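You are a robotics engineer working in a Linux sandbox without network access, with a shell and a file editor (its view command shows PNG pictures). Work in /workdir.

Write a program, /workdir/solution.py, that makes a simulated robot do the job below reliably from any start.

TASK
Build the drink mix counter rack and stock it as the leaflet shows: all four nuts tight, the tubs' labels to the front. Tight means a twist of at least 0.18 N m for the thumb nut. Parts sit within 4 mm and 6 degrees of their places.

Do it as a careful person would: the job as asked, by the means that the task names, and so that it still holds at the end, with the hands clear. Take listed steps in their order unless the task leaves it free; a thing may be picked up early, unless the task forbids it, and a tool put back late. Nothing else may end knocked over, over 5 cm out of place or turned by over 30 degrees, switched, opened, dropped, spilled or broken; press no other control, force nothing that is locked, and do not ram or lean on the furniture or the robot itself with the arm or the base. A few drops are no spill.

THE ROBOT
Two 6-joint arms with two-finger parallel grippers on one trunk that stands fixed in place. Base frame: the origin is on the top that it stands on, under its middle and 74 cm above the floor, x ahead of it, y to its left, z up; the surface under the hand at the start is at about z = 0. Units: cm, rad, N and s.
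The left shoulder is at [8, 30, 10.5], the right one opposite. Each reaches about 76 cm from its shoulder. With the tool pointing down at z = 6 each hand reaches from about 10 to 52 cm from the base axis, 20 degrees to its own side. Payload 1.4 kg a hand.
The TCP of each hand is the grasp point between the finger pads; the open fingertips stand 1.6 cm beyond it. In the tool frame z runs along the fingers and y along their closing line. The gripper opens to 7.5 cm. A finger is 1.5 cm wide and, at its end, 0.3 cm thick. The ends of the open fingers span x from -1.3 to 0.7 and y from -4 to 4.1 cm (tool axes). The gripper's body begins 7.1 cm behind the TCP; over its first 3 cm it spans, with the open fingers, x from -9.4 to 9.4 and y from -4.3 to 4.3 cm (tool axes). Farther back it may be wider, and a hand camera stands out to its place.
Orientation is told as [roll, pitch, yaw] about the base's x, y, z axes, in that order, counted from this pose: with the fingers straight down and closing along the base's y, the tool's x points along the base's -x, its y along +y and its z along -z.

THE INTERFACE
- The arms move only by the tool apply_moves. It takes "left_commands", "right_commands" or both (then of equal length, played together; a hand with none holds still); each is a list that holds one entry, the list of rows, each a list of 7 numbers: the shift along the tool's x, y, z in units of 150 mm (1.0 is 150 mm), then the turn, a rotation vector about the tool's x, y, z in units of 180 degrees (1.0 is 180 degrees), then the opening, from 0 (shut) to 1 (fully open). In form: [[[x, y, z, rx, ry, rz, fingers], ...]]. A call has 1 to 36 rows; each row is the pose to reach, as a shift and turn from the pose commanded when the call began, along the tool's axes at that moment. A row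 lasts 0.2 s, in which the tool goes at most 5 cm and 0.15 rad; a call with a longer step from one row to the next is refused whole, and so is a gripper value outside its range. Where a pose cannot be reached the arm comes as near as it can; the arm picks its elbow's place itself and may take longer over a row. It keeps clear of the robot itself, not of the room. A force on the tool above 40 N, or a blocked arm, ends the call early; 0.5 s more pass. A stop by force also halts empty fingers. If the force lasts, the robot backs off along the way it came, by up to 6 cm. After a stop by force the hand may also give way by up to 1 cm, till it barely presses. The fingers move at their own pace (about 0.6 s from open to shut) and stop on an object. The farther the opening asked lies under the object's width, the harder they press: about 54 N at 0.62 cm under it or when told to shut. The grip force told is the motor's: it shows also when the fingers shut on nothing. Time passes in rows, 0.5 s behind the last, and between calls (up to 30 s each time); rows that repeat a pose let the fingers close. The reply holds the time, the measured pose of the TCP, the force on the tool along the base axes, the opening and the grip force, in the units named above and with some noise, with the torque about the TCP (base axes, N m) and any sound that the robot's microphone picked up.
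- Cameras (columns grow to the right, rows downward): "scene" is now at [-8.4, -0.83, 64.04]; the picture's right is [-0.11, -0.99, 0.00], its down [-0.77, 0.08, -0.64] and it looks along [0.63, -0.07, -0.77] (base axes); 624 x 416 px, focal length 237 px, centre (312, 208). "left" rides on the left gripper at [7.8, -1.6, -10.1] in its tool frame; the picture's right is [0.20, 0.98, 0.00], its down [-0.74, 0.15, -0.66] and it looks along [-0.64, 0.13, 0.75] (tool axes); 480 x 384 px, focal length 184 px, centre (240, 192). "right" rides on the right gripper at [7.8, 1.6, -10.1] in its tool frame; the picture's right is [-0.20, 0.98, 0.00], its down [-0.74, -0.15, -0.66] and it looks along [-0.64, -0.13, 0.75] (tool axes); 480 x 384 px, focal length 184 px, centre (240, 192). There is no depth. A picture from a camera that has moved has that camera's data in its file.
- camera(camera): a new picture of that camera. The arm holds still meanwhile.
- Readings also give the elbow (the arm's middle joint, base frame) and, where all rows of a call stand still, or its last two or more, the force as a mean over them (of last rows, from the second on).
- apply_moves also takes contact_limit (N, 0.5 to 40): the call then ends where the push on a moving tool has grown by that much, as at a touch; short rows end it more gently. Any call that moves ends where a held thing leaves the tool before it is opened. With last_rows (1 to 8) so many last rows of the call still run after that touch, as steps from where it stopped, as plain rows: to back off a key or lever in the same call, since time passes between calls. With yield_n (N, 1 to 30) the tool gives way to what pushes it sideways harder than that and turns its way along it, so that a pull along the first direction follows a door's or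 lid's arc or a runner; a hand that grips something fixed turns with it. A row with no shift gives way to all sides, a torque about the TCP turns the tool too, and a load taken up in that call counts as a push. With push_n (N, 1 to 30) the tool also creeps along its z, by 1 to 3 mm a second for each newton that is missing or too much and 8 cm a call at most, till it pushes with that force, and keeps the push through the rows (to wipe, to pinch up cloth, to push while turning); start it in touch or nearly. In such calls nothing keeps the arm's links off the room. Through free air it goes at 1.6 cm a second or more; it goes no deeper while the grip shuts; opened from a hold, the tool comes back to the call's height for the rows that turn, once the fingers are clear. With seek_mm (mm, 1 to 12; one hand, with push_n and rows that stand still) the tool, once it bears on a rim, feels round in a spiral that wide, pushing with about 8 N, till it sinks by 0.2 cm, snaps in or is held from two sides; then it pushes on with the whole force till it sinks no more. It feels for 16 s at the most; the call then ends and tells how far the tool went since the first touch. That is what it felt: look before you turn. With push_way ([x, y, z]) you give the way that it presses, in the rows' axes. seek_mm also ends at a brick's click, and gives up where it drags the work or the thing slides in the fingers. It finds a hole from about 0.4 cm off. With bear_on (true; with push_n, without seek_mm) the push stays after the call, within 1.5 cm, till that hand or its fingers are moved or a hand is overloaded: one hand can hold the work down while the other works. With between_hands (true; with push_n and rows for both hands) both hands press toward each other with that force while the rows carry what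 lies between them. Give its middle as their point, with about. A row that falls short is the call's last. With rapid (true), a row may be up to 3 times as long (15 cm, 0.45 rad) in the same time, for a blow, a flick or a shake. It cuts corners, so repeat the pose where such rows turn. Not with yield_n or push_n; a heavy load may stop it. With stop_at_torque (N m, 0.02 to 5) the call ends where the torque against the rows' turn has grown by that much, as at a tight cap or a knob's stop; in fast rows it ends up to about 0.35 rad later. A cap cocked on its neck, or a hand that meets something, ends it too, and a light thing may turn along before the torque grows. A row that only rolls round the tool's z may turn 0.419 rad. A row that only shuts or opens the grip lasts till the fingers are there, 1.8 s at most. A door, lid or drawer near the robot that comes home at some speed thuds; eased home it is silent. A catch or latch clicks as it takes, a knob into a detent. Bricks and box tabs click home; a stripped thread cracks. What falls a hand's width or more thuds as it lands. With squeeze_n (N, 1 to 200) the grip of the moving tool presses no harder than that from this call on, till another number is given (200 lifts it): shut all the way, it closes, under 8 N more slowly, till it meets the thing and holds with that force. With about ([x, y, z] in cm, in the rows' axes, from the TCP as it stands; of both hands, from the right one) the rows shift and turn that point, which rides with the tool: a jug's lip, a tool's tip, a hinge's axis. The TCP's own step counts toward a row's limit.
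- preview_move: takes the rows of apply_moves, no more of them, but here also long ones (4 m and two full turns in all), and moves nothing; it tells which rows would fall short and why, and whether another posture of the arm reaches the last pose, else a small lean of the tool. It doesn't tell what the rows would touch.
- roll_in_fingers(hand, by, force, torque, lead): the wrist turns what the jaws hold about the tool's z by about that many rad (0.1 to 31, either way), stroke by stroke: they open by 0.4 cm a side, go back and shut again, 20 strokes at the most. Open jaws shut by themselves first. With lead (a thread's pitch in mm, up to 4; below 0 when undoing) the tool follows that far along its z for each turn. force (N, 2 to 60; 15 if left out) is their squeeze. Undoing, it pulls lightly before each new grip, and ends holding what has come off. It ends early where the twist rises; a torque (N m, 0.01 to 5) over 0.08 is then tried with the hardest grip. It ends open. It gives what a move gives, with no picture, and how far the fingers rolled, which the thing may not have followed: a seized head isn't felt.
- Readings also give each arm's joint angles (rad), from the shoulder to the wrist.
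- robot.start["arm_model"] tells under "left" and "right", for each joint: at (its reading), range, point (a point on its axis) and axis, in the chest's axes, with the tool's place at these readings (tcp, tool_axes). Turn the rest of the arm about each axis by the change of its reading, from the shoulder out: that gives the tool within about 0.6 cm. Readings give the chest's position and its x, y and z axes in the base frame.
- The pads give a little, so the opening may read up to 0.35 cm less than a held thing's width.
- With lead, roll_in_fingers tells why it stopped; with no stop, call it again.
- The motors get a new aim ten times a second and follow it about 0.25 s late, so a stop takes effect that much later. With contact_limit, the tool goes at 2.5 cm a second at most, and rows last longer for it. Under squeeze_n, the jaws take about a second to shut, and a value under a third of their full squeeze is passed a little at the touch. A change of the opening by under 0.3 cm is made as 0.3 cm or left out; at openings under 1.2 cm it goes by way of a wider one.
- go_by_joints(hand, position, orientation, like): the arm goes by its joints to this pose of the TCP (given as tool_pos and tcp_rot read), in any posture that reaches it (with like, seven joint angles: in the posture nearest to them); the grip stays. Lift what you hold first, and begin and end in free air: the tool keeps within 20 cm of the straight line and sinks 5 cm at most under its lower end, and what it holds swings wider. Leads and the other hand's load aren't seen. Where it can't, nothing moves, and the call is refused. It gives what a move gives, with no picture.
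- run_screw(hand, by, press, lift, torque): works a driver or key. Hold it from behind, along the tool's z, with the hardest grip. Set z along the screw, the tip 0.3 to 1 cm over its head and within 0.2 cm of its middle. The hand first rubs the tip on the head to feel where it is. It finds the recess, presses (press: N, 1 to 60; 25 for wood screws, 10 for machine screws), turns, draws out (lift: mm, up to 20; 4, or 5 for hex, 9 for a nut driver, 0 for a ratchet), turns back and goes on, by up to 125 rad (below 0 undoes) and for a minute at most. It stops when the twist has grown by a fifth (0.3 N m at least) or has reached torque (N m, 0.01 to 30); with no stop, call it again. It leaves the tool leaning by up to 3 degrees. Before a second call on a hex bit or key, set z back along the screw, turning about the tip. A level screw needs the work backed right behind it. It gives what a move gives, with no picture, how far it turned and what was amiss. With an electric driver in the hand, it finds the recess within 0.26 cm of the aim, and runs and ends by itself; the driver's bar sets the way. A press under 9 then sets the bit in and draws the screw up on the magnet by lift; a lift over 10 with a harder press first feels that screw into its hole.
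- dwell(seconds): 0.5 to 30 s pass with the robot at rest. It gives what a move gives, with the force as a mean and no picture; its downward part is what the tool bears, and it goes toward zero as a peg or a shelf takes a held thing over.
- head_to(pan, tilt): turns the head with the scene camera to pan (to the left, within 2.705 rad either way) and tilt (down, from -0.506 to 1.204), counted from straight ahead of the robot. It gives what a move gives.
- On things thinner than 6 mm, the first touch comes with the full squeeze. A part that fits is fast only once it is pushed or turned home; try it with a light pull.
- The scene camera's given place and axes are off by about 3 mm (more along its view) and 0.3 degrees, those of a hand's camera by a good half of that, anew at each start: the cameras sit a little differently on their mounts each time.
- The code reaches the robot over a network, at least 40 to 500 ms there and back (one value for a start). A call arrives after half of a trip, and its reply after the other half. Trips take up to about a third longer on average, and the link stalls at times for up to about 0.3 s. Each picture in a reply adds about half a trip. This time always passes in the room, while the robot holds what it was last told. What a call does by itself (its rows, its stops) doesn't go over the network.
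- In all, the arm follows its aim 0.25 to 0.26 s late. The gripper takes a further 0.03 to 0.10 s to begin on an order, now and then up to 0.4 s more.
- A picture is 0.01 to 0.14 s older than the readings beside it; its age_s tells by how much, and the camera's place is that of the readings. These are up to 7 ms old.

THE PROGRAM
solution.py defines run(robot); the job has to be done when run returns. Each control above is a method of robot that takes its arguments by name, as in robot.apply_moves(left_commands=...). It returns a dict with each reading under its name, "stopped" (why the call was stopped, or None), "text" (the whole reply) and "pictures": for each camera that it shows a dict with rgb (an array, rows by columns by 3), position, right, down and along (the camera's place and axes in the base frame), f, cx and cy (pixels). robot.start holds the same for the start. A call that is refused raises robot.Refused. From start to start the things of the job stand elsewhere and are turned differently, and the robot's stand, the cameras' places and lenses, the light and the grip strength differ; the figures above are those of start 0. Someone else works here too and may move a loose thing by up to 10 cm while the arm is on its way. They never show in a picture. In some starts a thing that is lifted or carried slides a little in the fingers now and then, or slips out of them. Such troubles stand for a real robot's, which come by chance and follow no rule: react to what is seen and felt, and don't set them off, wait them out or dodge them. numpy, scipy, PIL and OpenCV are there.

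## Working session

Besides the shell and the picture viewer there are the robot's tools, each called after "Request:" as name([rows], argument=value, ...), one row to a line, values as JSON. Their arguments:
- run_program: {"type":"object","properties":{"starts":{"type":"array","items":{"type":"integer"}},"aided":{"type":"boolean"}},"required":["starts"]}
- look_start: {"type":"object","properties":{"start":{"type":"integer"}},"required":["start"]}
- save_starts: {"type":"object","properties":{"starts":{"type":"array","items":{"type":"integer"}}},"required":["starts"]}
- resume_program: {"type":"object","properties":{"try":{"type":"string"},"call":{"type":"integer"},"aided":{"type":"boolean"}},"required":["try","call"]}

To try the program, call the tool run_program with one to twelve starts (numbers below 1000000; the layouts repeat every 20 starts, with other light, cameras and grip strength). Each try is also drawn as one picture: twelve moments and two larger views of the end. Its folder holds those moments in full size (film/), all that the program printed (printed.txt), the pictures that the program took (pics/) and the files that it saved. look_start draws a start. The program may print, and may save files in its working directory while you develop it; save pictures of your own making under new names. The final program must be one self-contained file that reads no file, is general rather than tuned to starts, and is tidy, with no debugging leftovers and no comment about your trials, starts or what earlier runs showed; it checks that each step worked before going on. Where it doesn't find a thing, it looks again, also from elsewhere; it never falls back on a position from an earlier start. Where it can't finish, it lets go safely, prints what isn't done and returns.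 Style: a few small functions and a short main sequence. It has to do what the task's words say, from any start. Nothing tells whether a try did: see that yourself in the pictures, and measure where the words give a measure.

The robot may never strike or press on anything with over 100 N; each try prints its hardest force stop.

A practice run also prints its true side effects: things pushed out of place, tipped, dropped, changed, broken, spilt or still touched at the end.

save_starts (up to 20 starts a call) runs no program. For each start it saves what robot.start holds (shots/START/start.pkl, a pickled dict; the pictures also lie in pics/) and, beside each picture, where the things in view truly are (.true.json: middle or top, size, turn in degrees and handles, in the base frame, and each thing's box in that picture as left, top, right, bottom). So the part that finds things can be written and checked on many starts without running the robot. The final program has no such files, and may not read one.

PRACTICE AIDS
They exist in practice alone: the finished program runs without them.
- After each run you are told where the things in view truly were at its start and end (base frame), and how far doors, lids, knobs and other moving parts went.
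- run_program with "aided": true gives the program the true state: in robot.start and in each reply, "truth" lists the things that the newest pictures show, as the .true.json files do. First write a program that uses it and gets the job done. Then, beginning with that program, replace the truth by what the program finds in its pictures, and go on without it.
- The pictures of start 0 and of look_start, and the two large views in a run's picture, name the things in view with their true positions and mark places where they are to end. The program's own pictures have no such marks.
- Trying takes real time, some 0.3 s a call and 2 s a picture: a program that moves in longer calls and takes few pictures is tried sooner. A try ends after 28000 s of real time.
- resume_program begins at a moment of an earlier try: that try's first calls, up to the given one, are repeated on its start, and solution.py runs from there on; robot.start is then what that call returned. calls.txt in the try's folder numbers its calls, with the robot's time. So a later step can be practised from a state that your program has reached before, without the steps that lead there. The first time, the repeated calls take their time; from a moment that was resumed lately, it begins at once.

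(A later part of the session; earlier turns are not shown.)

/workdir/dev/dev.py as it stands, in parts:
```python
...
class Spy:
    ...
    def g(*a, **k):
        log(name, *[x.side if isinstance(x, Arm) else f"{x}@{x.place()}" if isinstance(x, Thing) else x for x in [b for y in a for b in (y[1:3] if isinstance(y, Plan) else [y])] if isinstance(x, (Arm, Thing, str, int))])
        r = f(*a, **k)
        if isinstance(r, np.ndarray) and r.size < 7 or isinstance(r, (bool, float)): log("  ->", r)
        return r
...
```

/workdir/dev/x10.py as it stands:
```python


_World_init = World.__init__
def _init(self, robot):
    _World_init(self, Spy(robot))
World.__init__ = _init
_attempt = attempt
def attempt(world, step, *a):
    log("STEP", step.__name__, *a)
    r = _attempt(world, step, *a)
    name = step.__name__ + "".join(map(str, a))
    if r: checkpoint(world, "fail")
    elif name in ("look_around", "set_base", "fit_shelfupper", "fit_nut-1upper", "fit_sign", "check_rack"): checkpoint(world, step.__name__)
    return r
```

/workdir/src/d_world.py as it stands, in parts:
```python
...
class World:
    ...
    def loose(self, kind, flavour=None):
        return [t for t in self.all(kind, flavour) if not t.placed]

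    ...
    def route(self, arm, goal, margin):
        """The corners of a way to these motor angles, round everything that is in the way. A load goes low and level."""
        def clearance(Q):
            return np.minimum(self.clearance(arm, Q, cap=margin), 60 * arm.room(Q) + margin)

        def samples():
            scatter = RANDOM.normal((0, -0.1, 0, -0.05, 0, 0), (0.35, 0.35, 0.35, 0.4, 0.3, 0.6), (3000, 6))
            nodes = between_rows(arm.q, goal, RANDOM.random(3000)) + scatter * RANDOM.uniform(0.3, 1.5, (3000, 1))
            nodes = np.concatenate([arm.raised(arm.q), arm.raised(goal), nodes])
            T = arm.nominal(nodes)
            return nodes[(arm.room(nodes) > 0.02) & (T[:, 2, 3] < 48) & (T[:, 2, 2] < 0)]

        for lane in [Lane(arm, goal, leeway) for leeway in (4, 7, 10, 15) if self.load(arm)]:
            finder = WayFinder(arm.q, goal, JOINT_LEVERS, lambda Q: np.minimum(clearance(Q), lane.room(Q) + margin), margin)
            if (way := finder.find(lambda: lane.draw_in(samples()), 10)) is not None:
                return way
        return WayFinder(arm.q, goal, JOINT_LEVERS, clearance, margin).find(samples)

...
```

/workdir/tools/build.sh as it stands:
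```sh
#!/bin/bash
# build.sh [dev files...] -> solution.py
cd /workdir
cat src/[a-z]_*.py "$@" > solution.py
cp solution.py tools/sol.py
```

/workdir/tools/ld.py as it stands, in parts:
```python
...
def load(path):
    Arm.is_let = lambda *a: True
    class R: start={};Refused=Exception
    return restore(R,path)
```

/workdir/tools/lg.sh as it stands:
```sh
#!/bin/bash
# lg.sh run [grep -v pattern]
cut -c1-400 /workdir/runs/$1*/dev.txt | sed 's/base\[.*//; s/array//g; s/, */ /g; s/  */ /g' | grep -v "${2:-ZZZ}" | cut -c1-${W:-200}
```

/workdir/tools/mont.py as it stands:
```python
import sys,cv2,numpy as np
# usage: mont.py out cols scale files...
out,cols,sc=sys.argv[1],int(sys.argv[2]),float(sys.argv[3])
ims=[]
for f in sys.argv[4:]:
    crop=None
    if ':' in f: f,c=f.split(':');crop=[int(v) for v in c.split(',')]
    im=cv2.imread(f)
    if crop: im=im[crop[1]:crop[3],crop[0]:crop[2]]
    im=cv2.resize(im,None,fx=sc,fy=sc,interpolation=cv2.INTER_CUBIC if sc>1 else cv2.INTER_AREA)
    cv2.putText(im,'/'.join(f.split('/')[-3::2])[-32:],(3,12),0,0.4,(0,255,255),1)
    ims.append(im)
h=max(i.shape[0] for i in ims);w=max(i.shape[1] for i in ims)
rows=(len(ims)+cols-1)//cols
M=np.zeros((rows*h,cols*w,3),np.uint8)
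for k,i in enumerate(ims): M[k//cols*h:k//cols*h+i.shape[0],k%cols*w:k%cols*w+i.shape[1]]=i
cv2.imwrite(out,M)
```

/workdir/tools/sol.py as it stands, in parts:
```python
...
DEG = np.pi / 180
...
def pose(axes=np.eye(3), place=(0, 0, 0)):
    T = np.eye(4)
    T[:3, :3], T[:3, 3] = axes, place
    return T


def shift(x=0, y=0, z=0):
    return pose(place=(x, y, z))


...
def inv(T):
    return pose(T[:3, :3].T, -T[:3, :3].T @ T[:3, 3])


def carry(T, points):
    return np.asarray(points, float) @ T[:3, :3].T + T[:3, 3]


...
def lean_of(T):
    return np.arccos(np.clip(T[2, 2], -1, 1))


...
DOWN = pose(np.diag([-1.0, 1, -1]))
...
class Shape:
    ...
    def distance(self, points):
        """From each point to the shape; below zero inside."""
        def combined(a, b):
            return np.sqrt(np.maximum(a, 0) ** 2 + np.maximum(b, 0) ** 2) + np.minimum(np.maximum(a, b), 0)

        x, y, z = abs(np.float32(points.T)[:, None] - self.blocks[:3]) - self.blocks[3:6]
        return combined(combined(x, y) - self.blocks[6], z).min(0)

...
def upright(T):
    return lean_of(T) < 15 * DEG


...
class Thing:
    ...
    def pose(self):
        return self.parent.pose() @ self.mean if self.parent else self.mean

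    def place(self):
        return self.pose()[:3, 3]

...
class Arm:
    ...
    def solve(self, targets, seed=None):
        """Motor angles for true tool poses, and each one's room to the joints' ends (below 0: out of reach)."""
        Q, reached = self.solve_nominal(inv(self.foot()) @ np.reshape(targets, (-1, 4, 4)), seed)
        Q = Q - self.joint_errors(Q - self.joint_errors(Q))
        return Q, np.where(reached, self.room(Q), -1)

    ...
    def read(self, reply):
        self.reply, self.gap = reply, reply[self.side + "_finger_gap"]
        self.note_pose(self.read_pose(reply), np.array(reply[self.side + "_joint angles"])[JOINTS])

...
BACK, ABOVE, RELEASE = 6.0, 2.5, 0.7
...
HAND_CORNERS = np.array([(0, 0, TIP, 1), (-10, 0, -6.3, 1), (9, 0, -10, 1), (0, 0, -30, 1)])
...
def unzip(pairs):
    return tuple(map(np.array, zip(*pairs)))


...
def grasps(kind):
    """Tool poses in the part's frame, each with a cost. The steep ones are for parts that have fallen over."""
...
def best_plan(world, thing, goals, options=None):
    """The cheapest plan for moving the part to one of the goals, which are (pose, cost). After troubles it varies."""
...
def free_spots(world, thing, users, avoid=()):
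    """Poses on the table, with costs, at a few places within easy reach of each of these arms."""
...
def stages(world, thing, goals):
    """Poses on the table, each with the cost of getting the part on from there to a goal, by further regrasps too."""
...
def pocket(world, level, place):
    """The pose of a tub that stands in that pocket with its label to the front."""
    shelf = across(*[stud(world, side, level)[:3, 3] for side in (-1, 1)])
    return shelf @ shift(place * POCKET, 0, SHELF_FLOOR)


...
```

```bash
cd /workdir; sed -i 's/samples()), 10)/samples()), 8)/' src/d_world.py; W=210 tools/lg.sh 043_start1019 "TEXT" | sed -n '/^\[4[0-9] /,/^\[8[6-9] /p' | cut -c1-230; sed -n '/^\[7[0-9] /,/^\[8[3-9] /p' runs/043_start1019/moves.txt | cut -c1-200 | head -30
```

```text
[42 133s] search nut@[16.86 10.19 0.01] 2
[42 133s] -> True
[43 133s] o16 right d0.11 0.09 fit 346/346 nut:52:0.96 nut[-0.47 0.6 -0.05] y79 t0.0/0 
[45 136s] o17 right d0.06 0.14 fit 287/287 nut:52:0.96 nut[-0.47 0.62 -0.06] y79 t0.0/0 
[52 143s] o18 right d0.04 0.06 fit 252/252 nut:30:0.83 nut[-0.49 0.73 -0.03] y79 t0.6/0 
[52 143s] carry_over right nut@[17.01 9.92 2.22]
[53 146s] CALL apply_moves {} stopped in row 11 (right hand): the held thing left the tool; the commanded pose is now the measured one [0.3 -0.4 -0.1] [0.02 0.0 -0.01] 0.0 {}
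[53 146s] TROUBLE set_base the right arm was stopped on its way: stopped in row 11 (right hand): the held thing left the tool; the commanded pose is now the measured one 
[53 146s] recover
[54 147s] find_again nut@[33.26 -3.13 8.71]
[54 147s] stands_in_slot nut@[33.26 -3.13 8.71]
[54 147s] -> False
[54 147s] search_near True
[56 150s] o19 right d0.05 0.14 fit 598/598 
[56 150s] search nut@[33.27 -3.14 8.71]
[56 150s] -> True
[56 150s] search_near True
[58 153s] o20 right d0.08 0.15 fit 542/613 nut:56:0.39 
[58 153s] search nut@[30.33 -4.44 2.34]
[58 153s] -> True
[58 153s] choose_site
[58 153s] plan site [ 21. 0. -90.] 60 14.0 5.5 0 True
[58 153s] -> [21. 0. -1.57]
[58 153s] move_on_table nut@[30.24 -3.81 2.36] right
[58 153s] close_in right nut@[30.24 -3.81 2.36]
[61 169s] search nut@[30.24 -3.81 2.36] 2
[61 169s] -> True
[62 169s] o21 right d0.04 0.06 fit 637/637 nut:56:0.62 nut[-0.71 0.58 -0.21] y56 t40.8/90 
[62 169s] TROUBLE set_base the nut has been moved 
[62 169s] recover
[62 169s] choose_site
[62 169s] plan site [ 21. 0. -90.] 60 14.0 5.5 0 True
[62 169s] -> [21. 0. -1.57]
[62 169s] move_on_table nut@[30.72 -3.68 1.42] right
[62 169s] close_in right nut@[30.72 -3.68 1.42]
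[65 185s] search nut@[30.72 -3.68 1.42] 2
[65 185s] -> True
[66 185s] o22 right d0.01 0.17 fit 815/815 nut:53:0.94 nut[-0.61 0.64 0.17] y-20 t92.2/90 
[66 185s] TROUBLE set_base the nut has been moved 
[66 185s] recover
[66 185s] choose_site
[66 185s] plan site [ 21. 0. -90.] 60 14.0 5.5 0 True
[66 185s] -> [21. 0. -1.57]
[66 185s] move_on_table nut@[32.03 -3.37 2.4 ] right
[66 185s] close_in right nut@[32.03 -3.37 2.4 ]
[69 198s] search nut@[32.03 -3.37 2.4 ] 2
[69 198s] -> True
[70 198s] o23 right d0.02 0.14 fit 867/882 nut:52:0.81 nut[-0.68 0.68 0.15] y-45 t96.5/90 
[72 202s] o24 right d0.07 0.22 fit 680/680 nut:48:0.88 nut[-0.68 0.69 0.15] y-47 t97.2/90 
[76 206s] CALL apply_moves {} stopped in row 3 (right hand): the force on the tool passed its limit at 45 N (the readings are from after the stop); the commanded pose is now the measured one [-0.9 -2.4 7.0] [-0
[76 206s] TROUBLE set_base the right hand was stopped: stopped in row 3 (right hand): the force on the tool passed its limit at 45 N (the readings are from after the stop); the commanded pose is now the measure
[76 206s] recover
[76 206s] opened 3.71
[77 208s] backed 
[77 208s] choose_site
[77 208s] plan site [ 21. 0. -90.] 60 14.0 5.5 0 True
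[77 208s] -> [21. 0. -1.57]
[77 208s] move_on_table nut@[31.96 -3.3 2.44] right
[77 208s] close_in right nut@[31.96 -3.3 2.44]
[80 221s] search nut@[31.96 -3.3 2.44] 2
[80 221s] -> True
[81 221s] o25 right d0.03 0.09 fit 835/835 nut:52:1.00 nut[-0.57 0.66 0.14] y-28 t93.6/90 
[83 223s] o26 right d0.02 0.10 fit 673/673 nut:53:0.98 nut[-0.57 0.66 0.13] y-26 t93.2/90 
[90 230s] o27 right d0.05 0.18 fit 615/615 nut:26:0.96 nut[-0.59 0.66 0.08] y-8 t91.4/89 
[90 230s] carry_over right nut@[32.15 -3.62 4.7 ]
[92 237s] o28 right d0.03 0.13 fit 283/317 nut:26:0.96 nut[-0.43 0.65 0.25] y88 t40.9/40 
[94 239s] holding TRUE [ 8.65 8.68 -0.4 ] yaw -21.0 tilt 0 hand yaw -85 pitch 18
[94 239s] let_go right nut@[ 37.97 -19.27 0.61]
[95 240s] opened TRUE [ 9.05 8.78 -0.4 ] yaw -21.0 tilt 0 3.23
[96 242s] backed TRUE [ 9.05 8.78 -0.4 ] yaw -21.0 tilt 0
[96 242s] search_near True
[98 245s] o29 right d0.02 0.08 fit 290/467 shelf:177:0.31 
[98 245s] search nut@[ 37.79 -19.26 0.3 ]
[98 245s] -> True
[98 245s] move_on_table nut@[14.24 15.1 0.01] right
[98 245s] close_in right nut@[14.24 15.1 0.01]
[101 253s] search nut@[14.24 15.1 0.01] 2
[101 253s] -> True
[102 253s] o30 right d0.04 0.10 fit 576/616 nut:52:1.00 nut[-0.48 0.67 -0.05] y-171 t0.0/0 
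[104 256s] o31 right d0.04 0.12 fit 308/447 base:129:0.53 nut:53:1.00 nut[-0.47 0.67 -0.04] y-171 t0.0/0 
[109 262s] o32 right d0.03 0.10 fit 409/409 nut:29:1.00 nut[-0.41 0.7 -0.01] y-172 t0.5/1 
[109 262s] carry_over right nut@[14.39 14.99 2.24]
[111 267s] o33 right d0.04 0.15 fit 415/546 shelf:131:0.11 nut:29:1.00 nut[-0.51 0.6 0.04] y-171 t1.0/1 
[111 267s] search shelf@[ 30.32 -28.16 0. ] 13
[111 267s] -> True
[113 271s] holding hand yaw 15 pitch 10
[113 271s] let_go right nut@[ 32.15 -19.12 -0. ]
[114 272s] opened 3.23
[115 274s] backed 
[116 274s] o34 right d0.04 0.30 fit 611/611 nut:52:0.98 nut[-0.5 0.62 -0.05] y-171 t0.0/0 
[116 274s] move_on_table nut@[21.68 16.91 0.02] left
[117 281s] close_in left nut@[21.68 16.91 0.02]
[121 293s] search nut@[21.68 16.91 0.02] 2
[121 293s] -> True
[122 293s] o35 left d0.05 0.18 fit 493/493 nut:52:0.98 nut[-0.51 0.71 -0.06] y118 t0.0/0 
[124 296s] o36 left d0.05 0.10 fit 392/392 nut:52:0.92 nut[-0.5 0.71 -0.06] y118 t0.0/0 
[128 301s] o37 left d0.06 0.15 fit 301/301 nut:29:0.90 nut[-0.52 0.62 -0.07] y130 t0.5/1 
[128 301s] carry_over left nut@[21.48 17.32 2.28]
[131 310s] o38 left d0.13 0.24 fit 310/310 nut:29:0.83 nut[-0.41 0.75 -0.04] y129 t0.4/1 
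[133 313s] holding hand yaw 15 pitch 1
[133 313s] let_go left nut@[26.01 36.72 -0.02]
[134 315s] opened 3.3
[135 316s] backed 
[136 316s] o39 left d0.05 0.08 fit 365/365 nut:52:1.00 nut[-0.46 0.8 -0.05] y129 t0.0/0 
[136 316s] drag base@[23.54 -6.3 0.01]
[136 316s] close_in left base@[23.54 -6.3 0.01]
[140 326s] o40 left d0.02 0.14 fit 496/496 base:158:0.92 
[142 328s] o41 left d0.03 0.13 fit 420/420 base:141:0.84 
[144 332s] close_in right base@[23.54 -6.3 0.01]
[148 343s] o42 right d0.02 0.28 fit 402/402 base:184:0.85 
[150 345s] o43 right d0.05 0.15 fit 242/324 holder:82:0.33 base:147:0.81 
[169 372s] opened 2.86
[170 374s] backed 
[170 374s] opened 2.86
[171 376s] backed 
[172 376s] o44 right d0.04 0.13 fit 259/259 base:173:0.94 
[173 376s] move_on_table shelf@[ 24. -29.86 -0.01] right
[175 387s] close_in right shelf@[ 24. -29.86 -0.01]
[178 394s] o45 right d0.02 0.14 fit 372/372 shelf:128:0.93 shelf[-0.51 0.65 -0. ] y0 t0.0/0 
[180 396s] o46 right d0.01 0.08 fit 323/323 shelf:124:0.93 shelf[-0.51 0.65 0. ] y0 t0.0/0 
[184 402s] o47 right d0.02 0.08 fit 304/304 shelf:94:0.87 shelf[-0.57 0.54 0.07] y0 t0.5/0 
[184 402s] carry_over right shelf@[ 23.83 -29.65 2.27]
[186 404s] o48 right d0.02 0.06 fit 384/384 shelf:94:0.89 shelf[-0.56 0.56 0.04] y0 t0.1/0 
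[188 407s] holding hand yaw 0 pitch 0
[188 407s] let_go right shelf@[ 29.88 -27.17 0.01]
[189 408s] opened 6.26
[190 410s] backed 
[191 410s] o49 right d0.02 0.09 fit 450/450 shelf:127:0.93 shelf[-0.48 0.62 0.01] y0 t0.0/0 
[191 410s] drag base@[21.04 -1.11 0.03]
[192 417s] close_in left base@[21.04 -1.11 0.03]
[196 429s] o50 left d0.03 0.13 fit 666/666 base:149:0.95 
[198 431s] o51 left d0.04 0.13 fit 466/466 base:128:0.88 
[200 434s] close_in right base@[21.03 -1.11 0.03]
[203 441s] o52 right d0.02 0.12 fit 506/506 base:150:0.86 
[205 443s] o53 right d0.01 0.07 fit 396/396 base:130:0.92 
[215 455s] opened 2.86
[216 457s] backed 
[216 457s] opened 2.86
[217 459s] backed 
[218 459s] o54 right d0.02 0.13 fit 507/507 base:121:0.84 
[218 459s] CHECKPOINT set_base
[218 459s] STEP fit_frame 1
[218 459s] plan 0.17 ('left' 40)
[219 466s] close_in left frame@[37.7 16.62 1.02]
[222 470s] o55 left d0.04 0.16 fit 1009/1009 frame:172:0.77 frame[-0.51 0.7 0.02] y-0 t0.1/0 
[224 472s] o56 left d0.03 0.12 fit 870/870 frame:165:0.76 frame[-0.51 0.7 0.02] y-0 t0.1/0 
[230 479s] o57 left d0.08 0.28 fit 784/784 frame:79:0.80 frame[-0.48 0.73 0.08] y0 t6.6/2 
[230 479s] carry_over left frame@[36.05 17.36 2.74] 0
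[232 485s] o58 left d0.14 0.20 fit 1212/1212 frame:82:0.67 frame[-0.47 0.62 0.02] y1 t5.1/1 
[234 493s] enter left frame@[ 20.47 -11.52 6.05]
[236 494s] o59 right d0.01 0.02 fit 818/818 frame:140:0.99 frame[-0.5 0.71 0.08] y-0 t1.0/2 
[237 494s] o60 left d0.04 0.14 fit 1197/1197 frame:79:0.80 frame[-0.51 0.65 0.11] y0 t1.5/2 
[240 499s] hover [-0.05 0.04 0.03] [-0.01 -0.05 0.07 -0.32 0.02 0.19]
[242 500s] o61 right d0.00 0.01 fit 790/790 frame:131:0.99 frame[-0.47 0.62 0.04] y0 t4.4/4 
[243 500s] o62 left d0.02 0.07 fit 1206/1206 frame:79:0.75 frame[-0.47 0.61 0.08] y0 t4.5/4 
[243 500s] down [ 0.01 -0.02 -1.13] [ 0. 0.1 -1.13 0.05 0.38 -0.13]
[245 502s] o63 right d0.01 0.01 fit 783/783 frame:162:0.96 frame[-0.5 0.65 -0.01] y0 t5.1/5 
[246 502s] o64 left d0.04 0.10 fit 1189/1189 frame:79:0.73 frame[-0.47 0.61 0.06] y0 t5.2/5 
[246 502s] step [ 0.01 0.02 1.62 -5.13 -0.01 -0.37]
[248 505s] o65 right d0.00 0.01 fit 765/765 frame:128:0.98 frame[-0.46 0.66 0.09] y0 t1.1/1 
[249 505s] o66 left d0.07 0.21 fit 1178/1178 frame:67:0.76 frame[-0.49 0.61 0.14] y0 t1.1/1 
[249 505s] search shelf@[ 29.82 -27.2 0. ] 13
[249 505s] -> False
[249 505s] step [ 0.07 -0. 0.26 -1.04 -0.15 -0.06]
[251 508s] o67 right d0.00 0.01 fit 779/779 frame:122:0.95 frame[-0.55 0.6 0.06] y-0 t0.5/0 
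[252 508s] o68 left d0.07 0.09 fit 1168/1168 frame:54:0.76 frame[-0.54 0.58 0.11] y-0 t0.4/0 
[252 508s] search shelf@[ 29.82 -27.2 0. ] 13
[252 508s] -> False
[252 508s] step [ 0.07 0.01 0.13 -0.05 -0.56 0.02]
[252 508s] holding hand yaw -2 pitch 40
[252 508s] let_go left frame@[ 21.14 -11.18 1.11] base@[21.32 -0.41 0.01]
[253 511s] opened 2.28
[254 513s] backed 
[255 513s] o69 right d0.00 0.01 fit 794/794 frame:140:0.94 frame[-0.54 0.64 0.03] y-0 t0.3/0 
[256 513s] o70 left d0.09 0.14 fit 1348/1348 frame:141:0.86 frame[-0.54 0.66 0.03] y-1 t0.3/0 
[256 513s] end [ 0.07 0.01 0.05 -0.05 -0.4 -0.09] True 180
[256 513s] STEP fit_frame -1
[256 513s] plan 0.0 ('left' 30)
[258 522s] close_in left frame@[40.31 21.15 1.01]
[261 529s] o71 left d0.01 0.04 fit 821/821 frame:191:0.77 frame[-0.47 0.74 0.01] y-0 t0.1/0 
[263 530s] o72 left d0.05 0.16 fit 683/683 frame:130:0.82 frame[-0.47 0.74 0.01] y-0 t0.1/0 
[268 536s] o73 left d0.04 0.16 fit 624/624 frame:74:0.86 frame[-0.32 0.75 0.2 ] y0 t5.9/2 
[268 536s] carry_over left frame@[38.95 21.69 2.75] 0
[270 542s] o74 left d0.02 0.10 fit 987/987 frame:77:0.90 frame[-0.28 0.65 0.14] y1 t3.9/1 
[272 553s] enter left frame@[21.48 10.43 5.97]
[274 555s] o75 right d0.05 0.24 fit 546/562 frame:157:0.88 frame[-0.5 0.75 0.07] y-0 t1.8/2 
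[275 555s] o76 left d0.03 0.11 fit 814/814 frame:75:0.88 frame[-0.49 0.72 0.09] y-0 t1.9/2 
[278 558s] hover [0.06 0.16 0.25] [-0.09 0.03 0.24 0.09 0.26 0.46]
[280 559s] o77 right d0.01 0.03 fit 526/526 frame:161:0.93 frame[-0.46 0.64 0.03] y0 t3.0/3 
[281 559s] o78 left d0.03 0.10 fit 785/785 frame:75:0.83 frame[-0.42 0.63 0.06] y0 t3.0/3 
[281 559s] down [ 0.79 -0.74 0.01] [ 0.65 0.83 -0.17 1.69 -0.96 -0.34]
[284 563s] o79 right d0.01 0.02 fit 543/543 frame:157:0.90 frame[-0.47 0.71 0.04] y-0 t4.7/5 
[285 563s] o80 left d0.04 0.13 fit 752/774 frame:74:0.78 frame[-0.45 0.66 0.04] y-0 t4.8/5 
[287 565s] hover [-0.12 -0.05 0.34] [ 0.03 -0.15 0.36 -0.19 -0.05 -0.2 ]
[289 567s] o81 right d0.01 0.02 fit 536/536 frame:138:0.91 frame[-0.53 0.71 0.05] y-0 t4.6/4 
[290 567s] o82 left d0.02 0.07 fit 745/745 frame:74:0.85 frame[-0.51 0.66 0.05] y-0 t4.7/4 
[290 567s] down [ 0.1 0.07 -0.94] [-0. 0.17 -0.92 -0.12 -0.11 0.44]
[292 569s] o83 right d0.01 0.01 fit 525/525 frame:148:0.91 frame[-0.43 0.65 0.07] y0 t5.8/6 
[293 569s] o84 left d0.03 0.09 fit 683/700 frame:75:0.81 frame[-0.43 0.65 0.09] y0 t5.9/6 
[293 569s] step [-0.05 0.01 1.3 -5.78 0.01 0.03]
[295 571s] o85 right d0.01 0.02 fit 549/549 frame:129:0.95 frame[-0.47 0.67 0.07] y0 t1.4/1 
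[296 571s] o86 left d0.01 0.08 fit 778/778 frame:74:0.64 frame[-0.46 0.65 0.07] y0 t1.4/1 
[296 571s] step [-0.03 0.03 0.23 -1.31 0.08 -0.12]
[298 573s] o87 right d0.00 0.01 fit 551/551 frame:126:0.95 frame[-0.47 0.64 0.05] y0 t0.3/0 
[299 573s] o88 left d0.03 0.10 fit 823/823 frame:74:0.73 frame[-0.47 0.62 0.07] y0 t0.3/0 
[299 573s] step [-0.02 0.04 0.02 -0.03 -0.34 -0.36]
[299 573s] holding hand yaw -2 pitch 30
[299 573s] let_go left frame@[22.11 10.28 1.07] base@[21.31 -0.41 0.03]
[300 575s] opened 2.28
[301 577s] backed 
[302 577s] o89 right d0.01 0.02 fit 577/577 frame:144:0.95 frame[-0.44 0.67 0.05] y0 t0.1/0 
[303 577s] o90 left d0.02 0.05 fit 928/928 frame:152:0.81 frame[-0.44 0.68 0.05] y0 t0.4/0 
[303 577s] end [ 0.04 0.05 0.01 -0.09 -0.43 -0.18] True 180
[303 577s] STEP fit_shelf lower
[303 577s] plan 0.6 ('right' 0)
[305 588s] close_in right shelf@[ 29.05 -39.14 0.01]
[309 598s] o91 right d0.01 0.08 fit 443/443 shelf:148:0.93 shelf[-0.55 0.56 0.01] y-180 t0.1/0 
[311 600s] o92 right d0.02 0.08 fit 398/398 shelf:144:0.92 shelf[-0.54 0.55 0.01] y-180 t0.1/0 
[315 606s] o93 right d0.01 0.13 fit 337/337 shelf:79:0.90 shelf[-0.48 0.55 0.08] y-180 t0.3/0 
[315 606s] search shelf@[ 29.83 -27.2 0. ] 13
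[315 606s] -> False
[315 606s] carry_over right shelf@[ 29.21 -39.15 2.08] 0
[318 618s] o94 right d0.03 0.10 fit 418/418 shelf:91:0.92 shelf[-0.52 0.66 0.14] y180 t1.1/1 
[320 632s] enter right shelf@[16.58 -0.62 9.34]
[322 633s] o95 left d0.03 0.15 fit 1027/1027 shelf:165:0.76 shelf[-0.58 0.66 0.06] y180 t2.5/2 
[323 633s] o96 right d0.02 0.05 fit 392/392 shelf:93:0.89 shelf[-0.52 0.64 0.08] y180 t2.5/2 
[324 635s] hover [0. 0.03 0.33] [ 0.04 -0.01 0.33 0.03 -0.02 -0.06]
[326 636s] o97 left d0.01 0.01 fit 1019/1019 shelf:162:0.76 shelf[-0.42 0.59 -0.02] y-180 t3.2/3 
[327 636s] o98 right d0.01 0.06 fit 373/373 shelf:94:0.83 shelf[-0.49 0.62 0.09] y-180 t3.2/3 
[327 636s] down [ 0.06 -0.01 -0.66] [-0.05 -0.06 -0.65 0.05 -0.03 -0.02]
[327 636s] enter right shelf@[16.91 -0.23 6.3 ]
[329 638s] o99 left d0.01 0.00 fit 1020/1020 shelf:160:0.76 shelf[-0.51 0.65 0.03] y-180 t3.6/4 
[330 638s] o100 right d0.01 0.05 fit 370/370 shelf:92:0.84 shelf[-0.55 0.67 0.04] y-180 t3.6/4 
[330 638s] hover [ 0.01 -0.06 0.37] [-0.05 -0.01 0.14 0.12 -1.22 -0. ]
[332 640s] o101 left d0.00 0.01 fit 1022/1022 shelf:168:0.77 shelf[-0.48 0.65 0.02] y-180 t0.8/1 
[333 640s] o102 right d0.02 0.07 fit 298/298 shelf:91:0.85 shelf[-0.53 0.68 0.02] y-180 t0.8/1 
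[333 640s] down [ 0.12 0.12 -0.48] [ 0.1 -0.12 -0.19 0.14 1.58 0.04]
[335 642s] o103 left d0.00 0.01 fit 1019/1019 shelf:163:0.77 shelf[-0.48 0.64 0.01] y-180 t0.7/1 
[336 642s] o104 right d0.02 0.06 fit 254/284 shelf:91:0.78 shelf[-0.52 0.65 0.03] y-180 t0.8/1 
[336 642s] in [ 0.09 -0.14 0.18 0. -0.83 0.01]
[336 642s] holding hand yaw 87 pitch 3
[336 642s] let_go right shelf@[16.98 -0.13 4.83] base@[21.32 -0.42 0.02]
[337 644s] opened 6.32
[338 646s] backed 
[339 646s] o105 left d0.00 0.00 fit 1207/1207 shelf:183:0.82 shelf[-0.51 0.64 0.05] y-180 t0.2/0 
[340 646s] o106 right d0.03 0.04 fit 482/482 shelf:136:0.91 shelf[-0.52 0.65 0.06] y-180 t0.1/0 
[340 646s] end [ 0.07 -0.13 0.01 0.14 -0.03 0.04] True 180
[340 646s] STEP fit_shelf upper
[340 646s] plan 0.91 ('right' 15)
< truncated lines 250-312 >
...30/730 sign:114:0.79 sign[-0.4 0.63 -0.05] y0 t0.4/1 
[426 775s] o142 left d0.04 0.13 fit 354/383 sign:25:0.76 sign[-0.39 0.59 -0.02] y0 t0.4/1 
[426 775s] step [ 0.17 0.17 0.39 0.4 -0.37 0.11]
[426 775s] holding hand yaw -92 pitch 45
[426 775s] let_go left sign@[29.44 -0.62 16.48] base@[21.32 -0.42 0.02]
[427 777s] opened 1.09
[428 779s] backed 
[429 779s] o143 right d0.00 0.01 fit 743/743 sign:131:0.74 sign[-0.42 0.64 0.08] y0 t0.7/0 
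[430 779s] o144 left d0.05 0.10 fit 566/566 sign:96:0.83 sign[-0.39 0.66 0.07] y0 t0.6/0 
[430 779s] end [-0.2 0.08 -0.07 0.59 -0.03 0.01] True 180
[430 779s] CHECKPOINT fit_sign
[430 779s] STEP stock upper 0
[430 779s] stock upper 0
[430 779s] plan 0.4 ('right' 40)
[432 789s] close_in right lemon tub@[ 45.69 -10.4 -0.01]
[435 794s] o145 right d0.09 0.32 fit 426/426 tub:52:0.88 tub[-0.43 0.69 -0.01] y1 t0.4/0 
[437 796s] o146 right d0.02 0.06 fit 355/355 tub:52:0.73 tub[-0.43 0.69 -0.01] y1 t0.3/0 
[445 805s] o147 right d0.04 0.10 fit 326/326 tub:33:0.91 tub[-0.32 0.61 0.03] y-2 t2.4/2 
[445 805s] carry_over right lemon tub@[ 45.25 -10.51 1.73] 0
[447 812s] DROPPED tub 4/40 [ 45.33 -16.61 22.86] 0.0
[447 812s] TROUBLE stock the right arm was stopped on its way: the held thing left the tool (on purpose) 
[447 812s] recover
[448 813s] find_again lemon tub@[ 47.23 -16.77 17.46]
[448 813s] stands_in_slot lemon tub@[ 47.23 -16.77 17.46]
[448 813s] -> False
[448 813s] search_near True
[450 816s] o148 right d0.02 0.06 fit 429/429 
[450 816s] search lemon tub@[ 47.23 -16.77 17.47]
[450 816s] -> True
[450 816s] search_near True
[452 820s] o149 right d0.05 0.12 fit 574/574 
[452 820s] search lemon tub@[46.92 -5.21 2.03]
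[452 820s] -> True
[452 820s] stock upper 0
[452 820s] look_at lemon tub@[47.03 -5.01 2.05]
[454 826s] o150 right d0.06 0.18 fit 182/225 tub:43:0.14 tub[ 0.3 1.17 -0.78] y-48 t85.1/0 
[454 826s] search lemon tub@[47.03 -5.01 2.05] 13 True
[454 826s] -> True
[454 826s] o151 right d0.00 0.02 fit 245/245 tub:53:0.72 tub[5.5 1.76 1.54] y-177 t52.0/89 
[454 826s] plan 0.76 ('left' 40)
[456 837s] close_in left lemon tub@[48.76 -3.54 -0.06]
[460 849s] o152 left d0.04 0.12 fit 523/560 tub:35:0.94 tub[-0.36 0.66 -0.06] y-2 t0.3/0 
[460 849s] search lemon tub@[ 53.85 -14.68 1.73] 13 True
[460 849s] -> False
[462 852s] o153 left d0.04 0.09 fit 446/478 tub:34:0.79 tub[-0.36 0.66 -0.06] y-2 t0.3/0 
[467 858s] o154 left d0.02 0.05 fit 388/388 tub:23:0.91 tub[-0.43 0.43 -0.06] y-4 t1.2/1 
[467 858s] carry_over left lemon tub@[48.62 -3.71 2.14] 0
[470 869s] DROPPED tub 14/38 [27.24 -2.24 36.48] 0.0
[470 869s] TROUBLE stock the left arm was stopped on its way: the held thing left the tool (on purpose) 
[470 869s] recover
[471 870s] find_again lemon tub@[29.04 -3.44 31.28]
[471 870s] stands_in_slot lemon tub@[29.04 -3.44 31.28]
[471 870s] -> False
[471 870s] search_near True
[476 888s] o155 right d0.03 0.09 fit 891/891 
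[476 888s] search lemon tub@[29.04 -3.44 31.28]
[476 888s] -> False
[476 888s] search_near True
[478 893s] o156 right d0.02 0.05 fit 845/845 
[478 893s] search lemon tub@[29.04 -3.44 31.28]
[478 893s] -> True
[478 893s] search_near True
[481 904s] o157 right d0.03 0.11 fit 875/951 
[481 904s] search lemon tub@[17.42 -0.65 7. ]
[481 904s] -> False
[485 916s] o158 scene d0.27 0.17 fit 1456/1497 
[485 916s] search lemon tub@[29.05 -3.44 31.29]
[485 916s] -> True
[485 916s] search_near True
[488 927s] o159 right d0.03 0.10 fit 886/886 
[488 927s] search lemon tub@[26.39 -6.42 13.59]
[488 927s] -> True
[488 927s] stock upper 0
[488 927s] look_at lemon tub@[26.51 -6.73 13.5 ]
[491 938s] o160 right d0.03 0.13 fit 1078/1121 tub:49:0.63 tub[-0.47 0.61 -0.01] y-2 t70.3/72 
[491 938s] plan 0.86 ('right' 40)
[491 938s] close_in right lemon tub@[26.64 -6.88 13.45]
[495 948s] o161 right d0.04 0.13 fit 696/696 tub:52:0.79 tub[-0.48 0.63 -0.02] y-2 t70.6/72 
[497 949s] o162 right d0.03 0.08 fit 711/711 tub:52:0.75 tub[-0.48 0.63 -0.03] y-1 t70.8/72 
[502 955s] o163 right d0.03 0.13 fit 675/675 tub:34:0.85 tub[-0.53 0.71 -0.12] y-1 t71.2/71 
[502 955s] carry_over right lemon tub@[26.6 -6.84 15.58] 0
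[505 964s] o164 right d0.05 0.15 fit 745/773 tub:34:0.79 tub[-0.38 0.66 0.03] y-1 t0.2/0 
[507 974s] enter right lemon tub@[24.21 -0.13 15.93]
[509 975s] o165 left d0.09 0.31 fit 356/385 tub:33:0.70 tub[-0.39 0.57 0.06] y0 t0.8/1 
[510 975s] o166 right d0.04 0.14 fit 695/736 tub:34:0.82 tub[-0.41 0.61 0.05] y-1 t0.9/1 
[513 979s] hover [-0.02 0.03 0.38] [-0.03 -0.02 0.38 -0.08 0.16 -0.05]
[515 980s] o167 left d0.01 0.06 fit 337/364 tub:18:0.56 tub[-0.4 0.58 0.05] y0 t0.3/1 
[516 980s] o168 right d0.01 0.05 fit 736/773 tub:25:0.92 tub[-0.42 0.58 0.06] y-0 t0.1/1 
[516 980s] down [ 0.01 0. -1.09] [-0. 0.01 -1.09 -0.11 0.02 0.19]
[518 982s] o169 left d0.00 0.04 fit 334/361 tub:17:0.76 tub[-0.45 0.62 0.1 ] y-1 t0.2/1 
[519 982s] o170 right d0.01 0.07 fit 728/766 tub:26:0.92 tub[-0.47 0.62 0.12] y-1 t0.2/1 
[519 982s] floor [ 0.06 0.07 0.12 -0.07 -0.21 -0.14]
[519 982s] holding TRUE [ 0. -0.1 0.1] yaw -92.0 tilt 1 hand yaw -4 pitch 41
[519 982s] let_go right lemon tub@[24.33 -0.59 11.82] base@[21.32 -0.41 0.02]
[520 984s] opened TRUE [ 0.1 -0.1 0. ] yaw -92.0 tilt 0 4.96
[521 986s] backed TRUE [ 0.1 -0.1 0. ] yaw -92.0 tilt 0
[522 986s] o171 left d0.00 0.04 fit 362/389 tub:25:0.80 tub[-0.63 0.73 0.06] y-1 t0.1/0 
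[523 986s] o172 right d0.03 0.06 fit 709/733 tub:45:0.73 tub[-0.58 0.62 0.06] y-1 t0.1/0 
[523 986s] end [ 0.06 0.06 0.01 -0.1 -0.08 -0.19] True 0
[523 986s] STEP stock upper 1
[523 986s] stock upper 1
[523 986s] plan inf staging 2.11 ('right' ([ 42. -39.2 0. ]) 0)
[523 986s] move_on_table lemon tub@[ 57.58 -40.38 0. ] right
[525 1001s] close_in right lemon tub@[ 57.58 -40.38 0. ]
[528 1008s] o173 right d0.02 0.05 fit 50/50 tub:50:0.90 tub[-0.43 0.52 0. ] y-1 t0.2/0 
[530 1010s] o174 right d0.04 0.06 fit 52/52 tub:52:0.87 tub[-0.43 0.52 -0. ] y-2 t0.2/0 
[538 1018s] o175 right d0.00 0.00 fit 32/32 tub:32:0.97 tub[-0.41 0.52 0.07] y-2 t0.9/0 
[538 1018s] carry_over right lemon tub@[ 57.44 -40.37 2.17]
[540 1025s] DROPPED tub 3/26 [ 56.66 -34.06 17.77] 0.07
[540 1025s] TROUBLE stock the right arm was stopped on its way: the held thing left the tool (on purpose) 
[540 1025s] recover
[541 1026s] find_again lemon tub@[ 58.09 -33.9 12.65]
[541 1026s] stands_in_slot lemon tub@[ 58.09 -33.9 12.65]
[541 1026s] -> False
[541 1026s] search_near True
[543 1029s] o176 right d0.02 0.06 fit 30/54 
[543 1029s] search lemon tub@[ 58.09 -33.89 12.65]
[543 1029s] -> True
[543 1029s] search_near True
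[545 1033s] o177 right d0.04 0.08 fit 52/52 
[545 1033s] search lemon tub@[ 60.47 -37.43 1.94]
[545 1033s] -> False
[545 1033s] search_near True
[547 1036s] o178 right d0.01 0.04 fit 50/88 
[547 1036s] search lemon tub@[ 58.09 -33.9 12.64]
[547 1036s] -> True
[547 1036s] search_near True
[549 1040s] o179 right d0.03 0.06 fit 37/37 
[549 1040s] search lemon tub@[ 66.62 -36.22 2.16]
[549 1040s] -> False
[553 1052s] o180 scene d0.15 0.09 fit 1438/1479 
[553 1052s] search lemon tub@[ 58.09 -33.9 12.64]
[553 1052s] -> True
[553 1052s] search_near True
[556 1062s] o181 right d0.02 0.05 fit 52/52 
[556 1062s] search lemon tub@[ 59.67 -37.12 2.29]
[556 1062s] -> False
[560 1072s] o182 scene d0.02 0.02 fit 1439/1480 
[560 1072s] search lemon tub@[ 58.09 -33.89 12.65]
[560 1072s] -> True
[560 1072s] search_near True
[563 1084s] o183 right d0.05 0.09 fit 971/1039 
[563 1084s] search lemon tub@[ 57.19 -18.38 2.01]
[563 1084s] -> False
[563 1084s] search_near True
[568 1104s] o184 left d0.04 0.18 fit 753/802 tub:49:0.49 
[568 1104s] search lemon tub@[ 58.09 -33.9 12.65]
[568 1104s] -> True
[568 1104s] search_near True
[573 1124s] o185 right d0.02 0.06 fit 90/175 tub:46:0.04 
[573 1124s] search lemon tub@[ 51.46 -14.23 2. ]
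[573 1124s] -> True
[573 1124s] stock upper 1
[573 1124s] look_at lemon tub@[ 47.33 -15.84 1.95]
[575 1127s] o186 right d0.03 0.08 fit 139/180 tub:44:0.84 tub[-0.32 0.59 -0.02] y-146 t87.6/89 
[575 1127s] search lemon tub@[ 54.02 -15.47 2.27] 13 True
[575 1127s] -> False
[575 1127s] plan inf staging inf None
[575 1127s] plan inf None
[575 1127s] make_room lemon tub@[ 47.34 -15.84 1.95]
[575 1127s] look_at lemon tub@[ 47.34 -15.84 1.95]
[577 1140s] o187 right d0.04 0.11 fit 141/162 tub:39:0.77 tub[-0.32 0.58 -0.03] y6 t87.6/89 
[577 1140s] move_on_table orange tub@[ 44.74 -18.48 -0.04] right
[577 1140s] close_in right orange tub@[ 44.74 -18.48 -0.04]
[580 1147s] o188 right d0.03 0.04 fit 731/763 tub:50:0.84 tub[-0.38 0.53 -0.04] y1 t0.4/0 
[582 1148s] o189 right d0.04 0.08 fit 602/602 tub:50:0.90 tub[-0.38 0.53 -0.04] y1 t0.4/0 
[586 1154s] o190 right d0.01 0.04 fit 511/546 tub:32:0.59 tub[-0.25 0.77 -0.11] y1 t2.1/1 
[586 1154s] carry_over right orange tub@[ 44.73 -18.25 1.69]
[588 1157s] o191 right d0.03 0.06 fit 252/287 tub:32:0.69 tub[-0.35 0.86 -0.18] y1 t0.2/3 
[590 1159s] holding TRUE [ 13.89 -25.65 -11.3 ] yaw -1.0 tilt 3 hand yaw 90 pitch 8
[590 1159s] let_go right orange tub@[ 38.09 -31.18 0.06]
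[591 1160s] opened TRUE [ 13.89 -25.65 -11.6 ] yaw -1.0 tilt 0 4.96
[592 1162s] backed TRUE [ 13.89 -25.65 -11.6 ] yaw -1.0 tilt 0
[593 1162s] o192 right d0.02 0.03 fit 287/313 tub:50:0.82 tub[-0.48 0.56 -0.01] y1 t0.0/0 
[593 1162s] TROUBLE stock neither hand can take the lemon tub to its place 
[593 1162s] recover
[593 1162s] stock upper 1
[593 1162s] plan inf staging inf None
[593 1162s] plan inf None
[593 1162s] make_room lemon tub@[ 47.31 -15.83 1.94]
[593 1162s] look_at lemon tub@[ 47.31 -15.83 1.94]
[595 1178s] o193 right d0.02 0.05 fit 98/130 tub:46:0.67 tub[-0.34 0.6 -0.05] y-142 t87.8/89 
[595 1178s] move_on_table nut@[ 37.77 -19.25 0.42] right
[595 1178s] close_in right nut@[ 37.77 -19.25 0.42]
[598 1187s] search nut@[ 37.77 -19.25 0.42] 2
[598 1187s] -> True
[599 1187s] o194 right d0.01 0.15 fit 334/350 nut:53:0.94 nut[-0.55 0.63 0.03] y92 t42.3/42 
[601 1190s] o195 right d0.04 0.16 fit 229/229 nut:52:0.98 nut[-0.54 0.62 0.02] y92 t42.2/42 
[605 1195s] o196 right d0.01 0.12 fit 216/227 nut:31:1.00 nut[-0.52 0.63 0.12] y96 t42.4/42 
[605 1195s] carry_over right nut@[ 37.86 -19.27 2.67]
[608 1205s] o197 right d0.03 0.08 fit 165/165 nut:32:0.91 nut[-0.48 0.66 0.34] y94 t41.3/38 
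[610 1208s] holding hand yaw -104 pitch 22
[610 1208s] let_go right nut@[ 28.13 -27.13 0.75]
[611 1209s] opened 3.2
[612 1211s] backed 
[612 1211s] search_near True
[614 1214s] o198 right d0.01 0.03 fit 176/176 
[614 1214s] search nut@[ 28.02 -27.12 0.64]
[614 1214s] -> True
[614 1214s] TROUBLE stock neither hand can take the lemon tub to its place 
[614 1214s] recover
[614 1214s] stock upper 1
[614 1214s] plan inf staging inf None
[614 1214s] plan inf None
[614 1214s] make_room lemon tub@[ 47.3 -15.82 1.92]
[614 1214s] look_at lemon tub@[ 47.3 -15.82 1.92]
[616 1229s] o199 right d0.04 0.15 fit 148/185 tub:51:0.67 tub[-0.36 0.6 -0.06] y-145 t87.8/89 
[616 1229s] move_on_table orange tub@[ 48.58 -30.22 -0.01] right
[616 1229s] close_in right orange tub@[ 48.58 -30.22 -0.01]
[619 1236s] o200 right d0.04 0.09 fit 146/146 tub:50:0.86 tub[-0.43 0.59 -0.01] y-0 t0.2/0 
[621 1238s] o201 right d0.03 0.09 fit 100/100 tub:50:0.66 tub[-0.43 0.59 -0.01] y-0 t0.2/0 
[627 1245s] o202 right d0.01 0.03 fit 82/82 tub:32:0.78 tub[-0.5 0.52 -0.03] y0 t1.2/1 
[627 1245s] carry_over right orange tub@[ 48.18 -30.34 1.97]
[629 1251s] o203 right d0.02 0.08 fit 482/482 tub:32:0.81 tub[-0.41 0.57 -0.03] y0 t0.5/0 
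[631 1254s] holding TRUE [ 3.79 -31.45 -11.5 ] yaw -1.0 tilt 1 hand yaw 44 pitch 9
[631 1254s] let_go right orange tub@[ 27.95 -37.28 0.07]
[632 1255s] opened TRUE [ 3.79 -31.45 -11.6 ] yaw -1.0 tilt 0 4.96
[633 1257s] backed TRUE [ 3.79 -31.45 -11.6 ] yaw -1.0 tilt 0
[634 1257s] o204 right d0.02 0.09 fit 571/571 tub:50:0.84 tub[-0.45 0.58 -0. ] y0 t0.0/0 
[634 1257s] TROUBLE stock neither hand can take the lemon tub to its place 
[634 1257s] recover
[634 1257s] stock upper 1
[634 1257s] plan inf staging inf None
[634 1257s] plan inf None
[634 1257s] make_room lemon tub@[ 47.3 -15.82 1.92]
[634 1257s] look_at lemon tub@[ 47.3 -15.82 1.92]
[636 1271s] o205 right d0.02 0.05 fit 584/584 tub:52:0.79 tub[-0.36 0.61 -0.05] y-145 t87.8/89 
[636 1271s] TROUBLE stock neither hand can take the lemon tub to its place 
[636 1271s] recover
[636 1271s] stock upper 1
[636 1271s] plan inf staging inf None
[636 1271s] plan inf None
[636 1271s] make_room lemon tub@[ 47.3 -15.82 1.93]
[636 1271s] look_at lemon tub@[ 47.3 -15.82 1.93]
[638 1284s] o206 right d0.05 0.16 fit 145/145 tub:50:0.70 tub[-0.36 0.6 -0.06] y-145 t87.8/89 
[638 1284s] TROUBLE stock neither hand can take the lemon tub to its place 
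[638 1284s] recover
[638 1284s] stock upper 1
[638 1284s] plan inf staging inf None
[638 1284s] plan inf None
[638 1284s] make_room lemon tub@[ 47.3 -15.82 1.93]
[638 1284s] look_at lemon tub@[ 47.3 -15.82 1.93]
[640 1295s] o207 right d0.03 0.06 fit 45/80 tub:45:0.80 tub[-0.35 0.61 -0.06] y-145 t87.8/89 
[640 1295s] TROUBLE stock neither hand can take the lemon tub to its place 
[640 1295s] recover
[640 1295s] stock upper 1
[640 1295s] plan inf staging inf None
[640 1295s] plan inf None
[640 1295s] make_room lemon tub@[ 47.31 -15.82 1.92]
[640 1295s] look_at lemon tub@[ 47.31 -15.82 1.92]
[642 1308s] o208 right d0.05 0.12 fit 74/96 tub:49:0.76 tub[-0.35 0.6 -0.06] y-145 t87.8/89 
[642 1308s] TROUBLE stock neither hand can take the lemon tub to its place 
[642 1308s] CHECKPOINT fail
[642 1308s] STEP withdraw
[71 202s] r n4 at[27.66 -3.45  4.43] tilt55.4 cmd-meas[ 0.49 -0.95 -0.76] dq[-0.4  0.8  1.8 -2.2  2.   0.2] F[-3.6, -2.5, 8.6] T[-0.19, 1.04, 0.21] gap3.71 
[73 203s] r n1 at[27.77 -3.48  4.61] tilt56.5 cmd-meas[ 0.56 -1.14 -0.97] dq[-0.4  1.6  1.4 -1.6  3.3  0.5] F[-5.6, -5.1, 18.1] T[-0.6, 2.81, 0.63] gap3.71 
[74 204s] r n1 at[27.73 -3.51  4.37] tilt56.3 cmd-meas[ 0.21 -0.77 -0.72] dq[ 0.3  1.1  1.3 -1.5  3.2  0.6] F[-7.0, -9.4, 26.0] T[-0.82, 4.19, 1.2] gap3.71 
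[75 205s] r n1 at[27.69 -3.58  4.41] tilt56.7 cmd-meas[ 0.24 -0.68 -0.77] dq[ 0.1  1.5  0.9 -1.1  2.7  0.5] F[-7.3, -13.7, 33.8] T[-0.92, 5.37, 1.75] gap3.71 
[76 206s] r n8 at[26.82 -2.91  4.24] tilt55.0 cmd-meas[ 3.49 -0.4  -1.46] dq[-3.6  7.8 -0.8 -8.4  3.4 -1.3] F[-0.9, -2.4, 7.0] T[-0.26, 1.23, 0.45] gap3.71 STOP
[77 208s] r n6 at[24.24 -4.75  6.83] tilt56.9 cmd-meas[-0.75  0.52  0.51] dq[-0.  -1.4 -0.9  1.7 -3.1 -0.8] F[1.9, -0.9, -1.8] T[0.01, 0.03, 0.05] gap3.71 
[78 218s] r n1 at[24.24 -4.66  6.88] tilt57.0 cmd-meas[-0.08  0.11  0.48] dq[ 0.2 -0.7 -0.4  0.6  0.4  0.3] F[0.5, 0.0, -1.8] T[-0.03, 0.01, 0.03] gap3.71 200 
[79 221s] r n7 at[26.39 -3.25  7.67] tilt37.7 cmd-meas[ 0.3  -0.07 -0.14] dq[-0.4  0.7 -0.5  0.3 -0.2  0. ] F[-0.7, -2.0, -0.6] T[-0.01, -0.04, 0.01] gap3.71 
[82 223s] r n4 at[29.28 -3.12  5.29] tilt34.5 cmd-meas[ 0.17 -0.07 -0.31] dq[-0.1  0.5  0.  -0.4 -0.2 -0.4] F[-1.4, -2.9, 0.6] T[0.0, -0.07, -0.02] gap3.71 
[84 225s] r n1 at[29.06 -3.76  4.94] tilt33.6 cmd-meas[-0.29 -0.01 -0.49] dq[ 0.1  0.5  0.4 -0.2 -0.3 -0.1] F[0.0, 0.8, 1.7] T[-0.02, 0.01, -0.02] gap3.71 
```

```bash
cd /workdir; cat tools/ld.py | head -20; cat > tools/t66.py <<'E'
import sys
exec(open('/workdir/tools/ld.py').read())
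w=load(sys.argv[1])
print({k:v[1][:3,3] for k,v in w.fixtures.items()})
for t in w.loose('tub'):
    print(t,t.place(),t.pose()[:3,2],t.missing)
    if upright(t.pose()) or t.missing: continue
    holds,costs=unzip(grasps('tub')); tools=t.pose()@holds
    ok=(abs(tools[:,2,1])<.65)&((tools[:,2]@HAND_CORNERS.T).min(1)>0); tools=tools[ok]
    for arm in w.arms:
        Q,room=arm.solve(np.stack([tools,shift(z=ABOVE)@tools,tools@shift(z=-ABOVE)],1)); room=room.reshape(-1,3).min(1); Q=Q.reshape(-1,3,6)[:,0]; g=room>.01
        if not g.any(): print(' ',arm.side,'no reach',len(tools)); continue
        balls=arm.balls(Q[g],5.45)[:,3:]; res={}
        for name,(sh,T) in [*w.fixtures.items(),*[(f'{o}{o.place()[:2].round()}',(o.shape,o.pose())) for o in w.things if o is not t and not o.lost]]:
            res[name]=(sh.distance(carry(inv(T),balls[...,:3].reshape(-1,3))).reshape(len(balls),-1)-balls[...,3]).min(1)
        res['table']=(balls[...,2]-balls[...,3]).min(1)+.1
        A=np.array(list(res.values())); names=list(res)
        print(' ',arm.side,g.sum(),'of',len(tools),[(names[A[:,k].argmin()],A[:,k].min().round(2),round(lean_of(tools[g][k]@DOWN)/DEG)) for k in np.argsort(-A.min(0))[:4]])
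    t0=time.time(); goals=[(pocket(w,'upper',1),0)]; st=stages(w,t,goals); print('  stages',len(st),'spots',len(free_spots(w,t,w.arms)),best_plan(w,t,st).cost,best_plan(w,t,free_spots(w,t,w.arms)).cost,time.time()-t0)
E
tools/build.sh dev/dev.py dev/x10.py; python3 tools/t66.py runs/043_start1019/state_fail.pkl; python3 tools/mont.py view/m.png 2 0.6 runs/043_start1019/o208.jpg runs/043_start1019/o182.jpg
```

```text
import sys,pickle,time,glob
exec(open('/workdir/tools/sol.py').read())
World.__init__=globals().get('_World_init',World.__init__)
def load(path):
    Arm.is_let = lambda *a: True
    class R: start={};Refused=Exception
    return restore(R,path)
{'pole': array([0., 0., 0.]), 'left': array([ 6., 30.,  0.]), 'right': array([  6., -30.,   0.]), 'leaflet': array([53.  , -3.33,  0.  ]), 'right of us': array([  0. , -47.2,   0. ]), 'left of us': array([ 0., 41.,  0.])}
orange tub [48.49  4.44 -0.05] [-0.01 -0.01  1.  ] False
lemon tub [ 47.31 -15.82   1.92] [ 0.95 -0.31  0.04] False
  left 5 of 127 [('lemon tub[ 54. -15.]', np.float64(-1.38), 48), ('sign[29. -1.]', np.float64(-1.49), 56), ('sign[29. -1.]', np.float64(-1.65), 62), ('sign[29. -1.]', np.float64(-2.15), 53)]
  right 27 of 127 [('lemon tub[ 54. -15.]', np.float64(-1.04), 41), ('lemon tub[ 54. -15.]', np.float64(-1.06), 60), ('lemon tub[ 54. -15.]', np.float64(-1.07), 46), ('lemon tub[ 54. -15.]', np.float64(-1.08), 53)]
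  stages 486 spots 516 inf inf 4.400928974151611
orange tub [ 38.02 -31.6   -0.01] [ 0. -0.  1.] False
lemon tub [ 53.63 -14.8    0.84] [ 0.53 -0.37  0.77] False
  left 4 of 323 [('leaflet', np.float64(-4.03), 60), ('leaflet', np.float64(-4.03), 70), ('leaflet', np.float64(-4.44), 62), ('leaflet', np.float64(-4.68), 66)]
  right 37 of 323 [('leaflet', np.float64(-2.77), 65), ('leaflet', np.float64(-2.79), 38), ('leaflet', np.float64(-2.8), 56), ('leaflet', np.float64(-2.81), 46)]
  stages 458 spots 477 inf inf 3.884082555770874
orange tub [ 27.95 -37.32  -0.  ] [-0.  0.  1.] False
```

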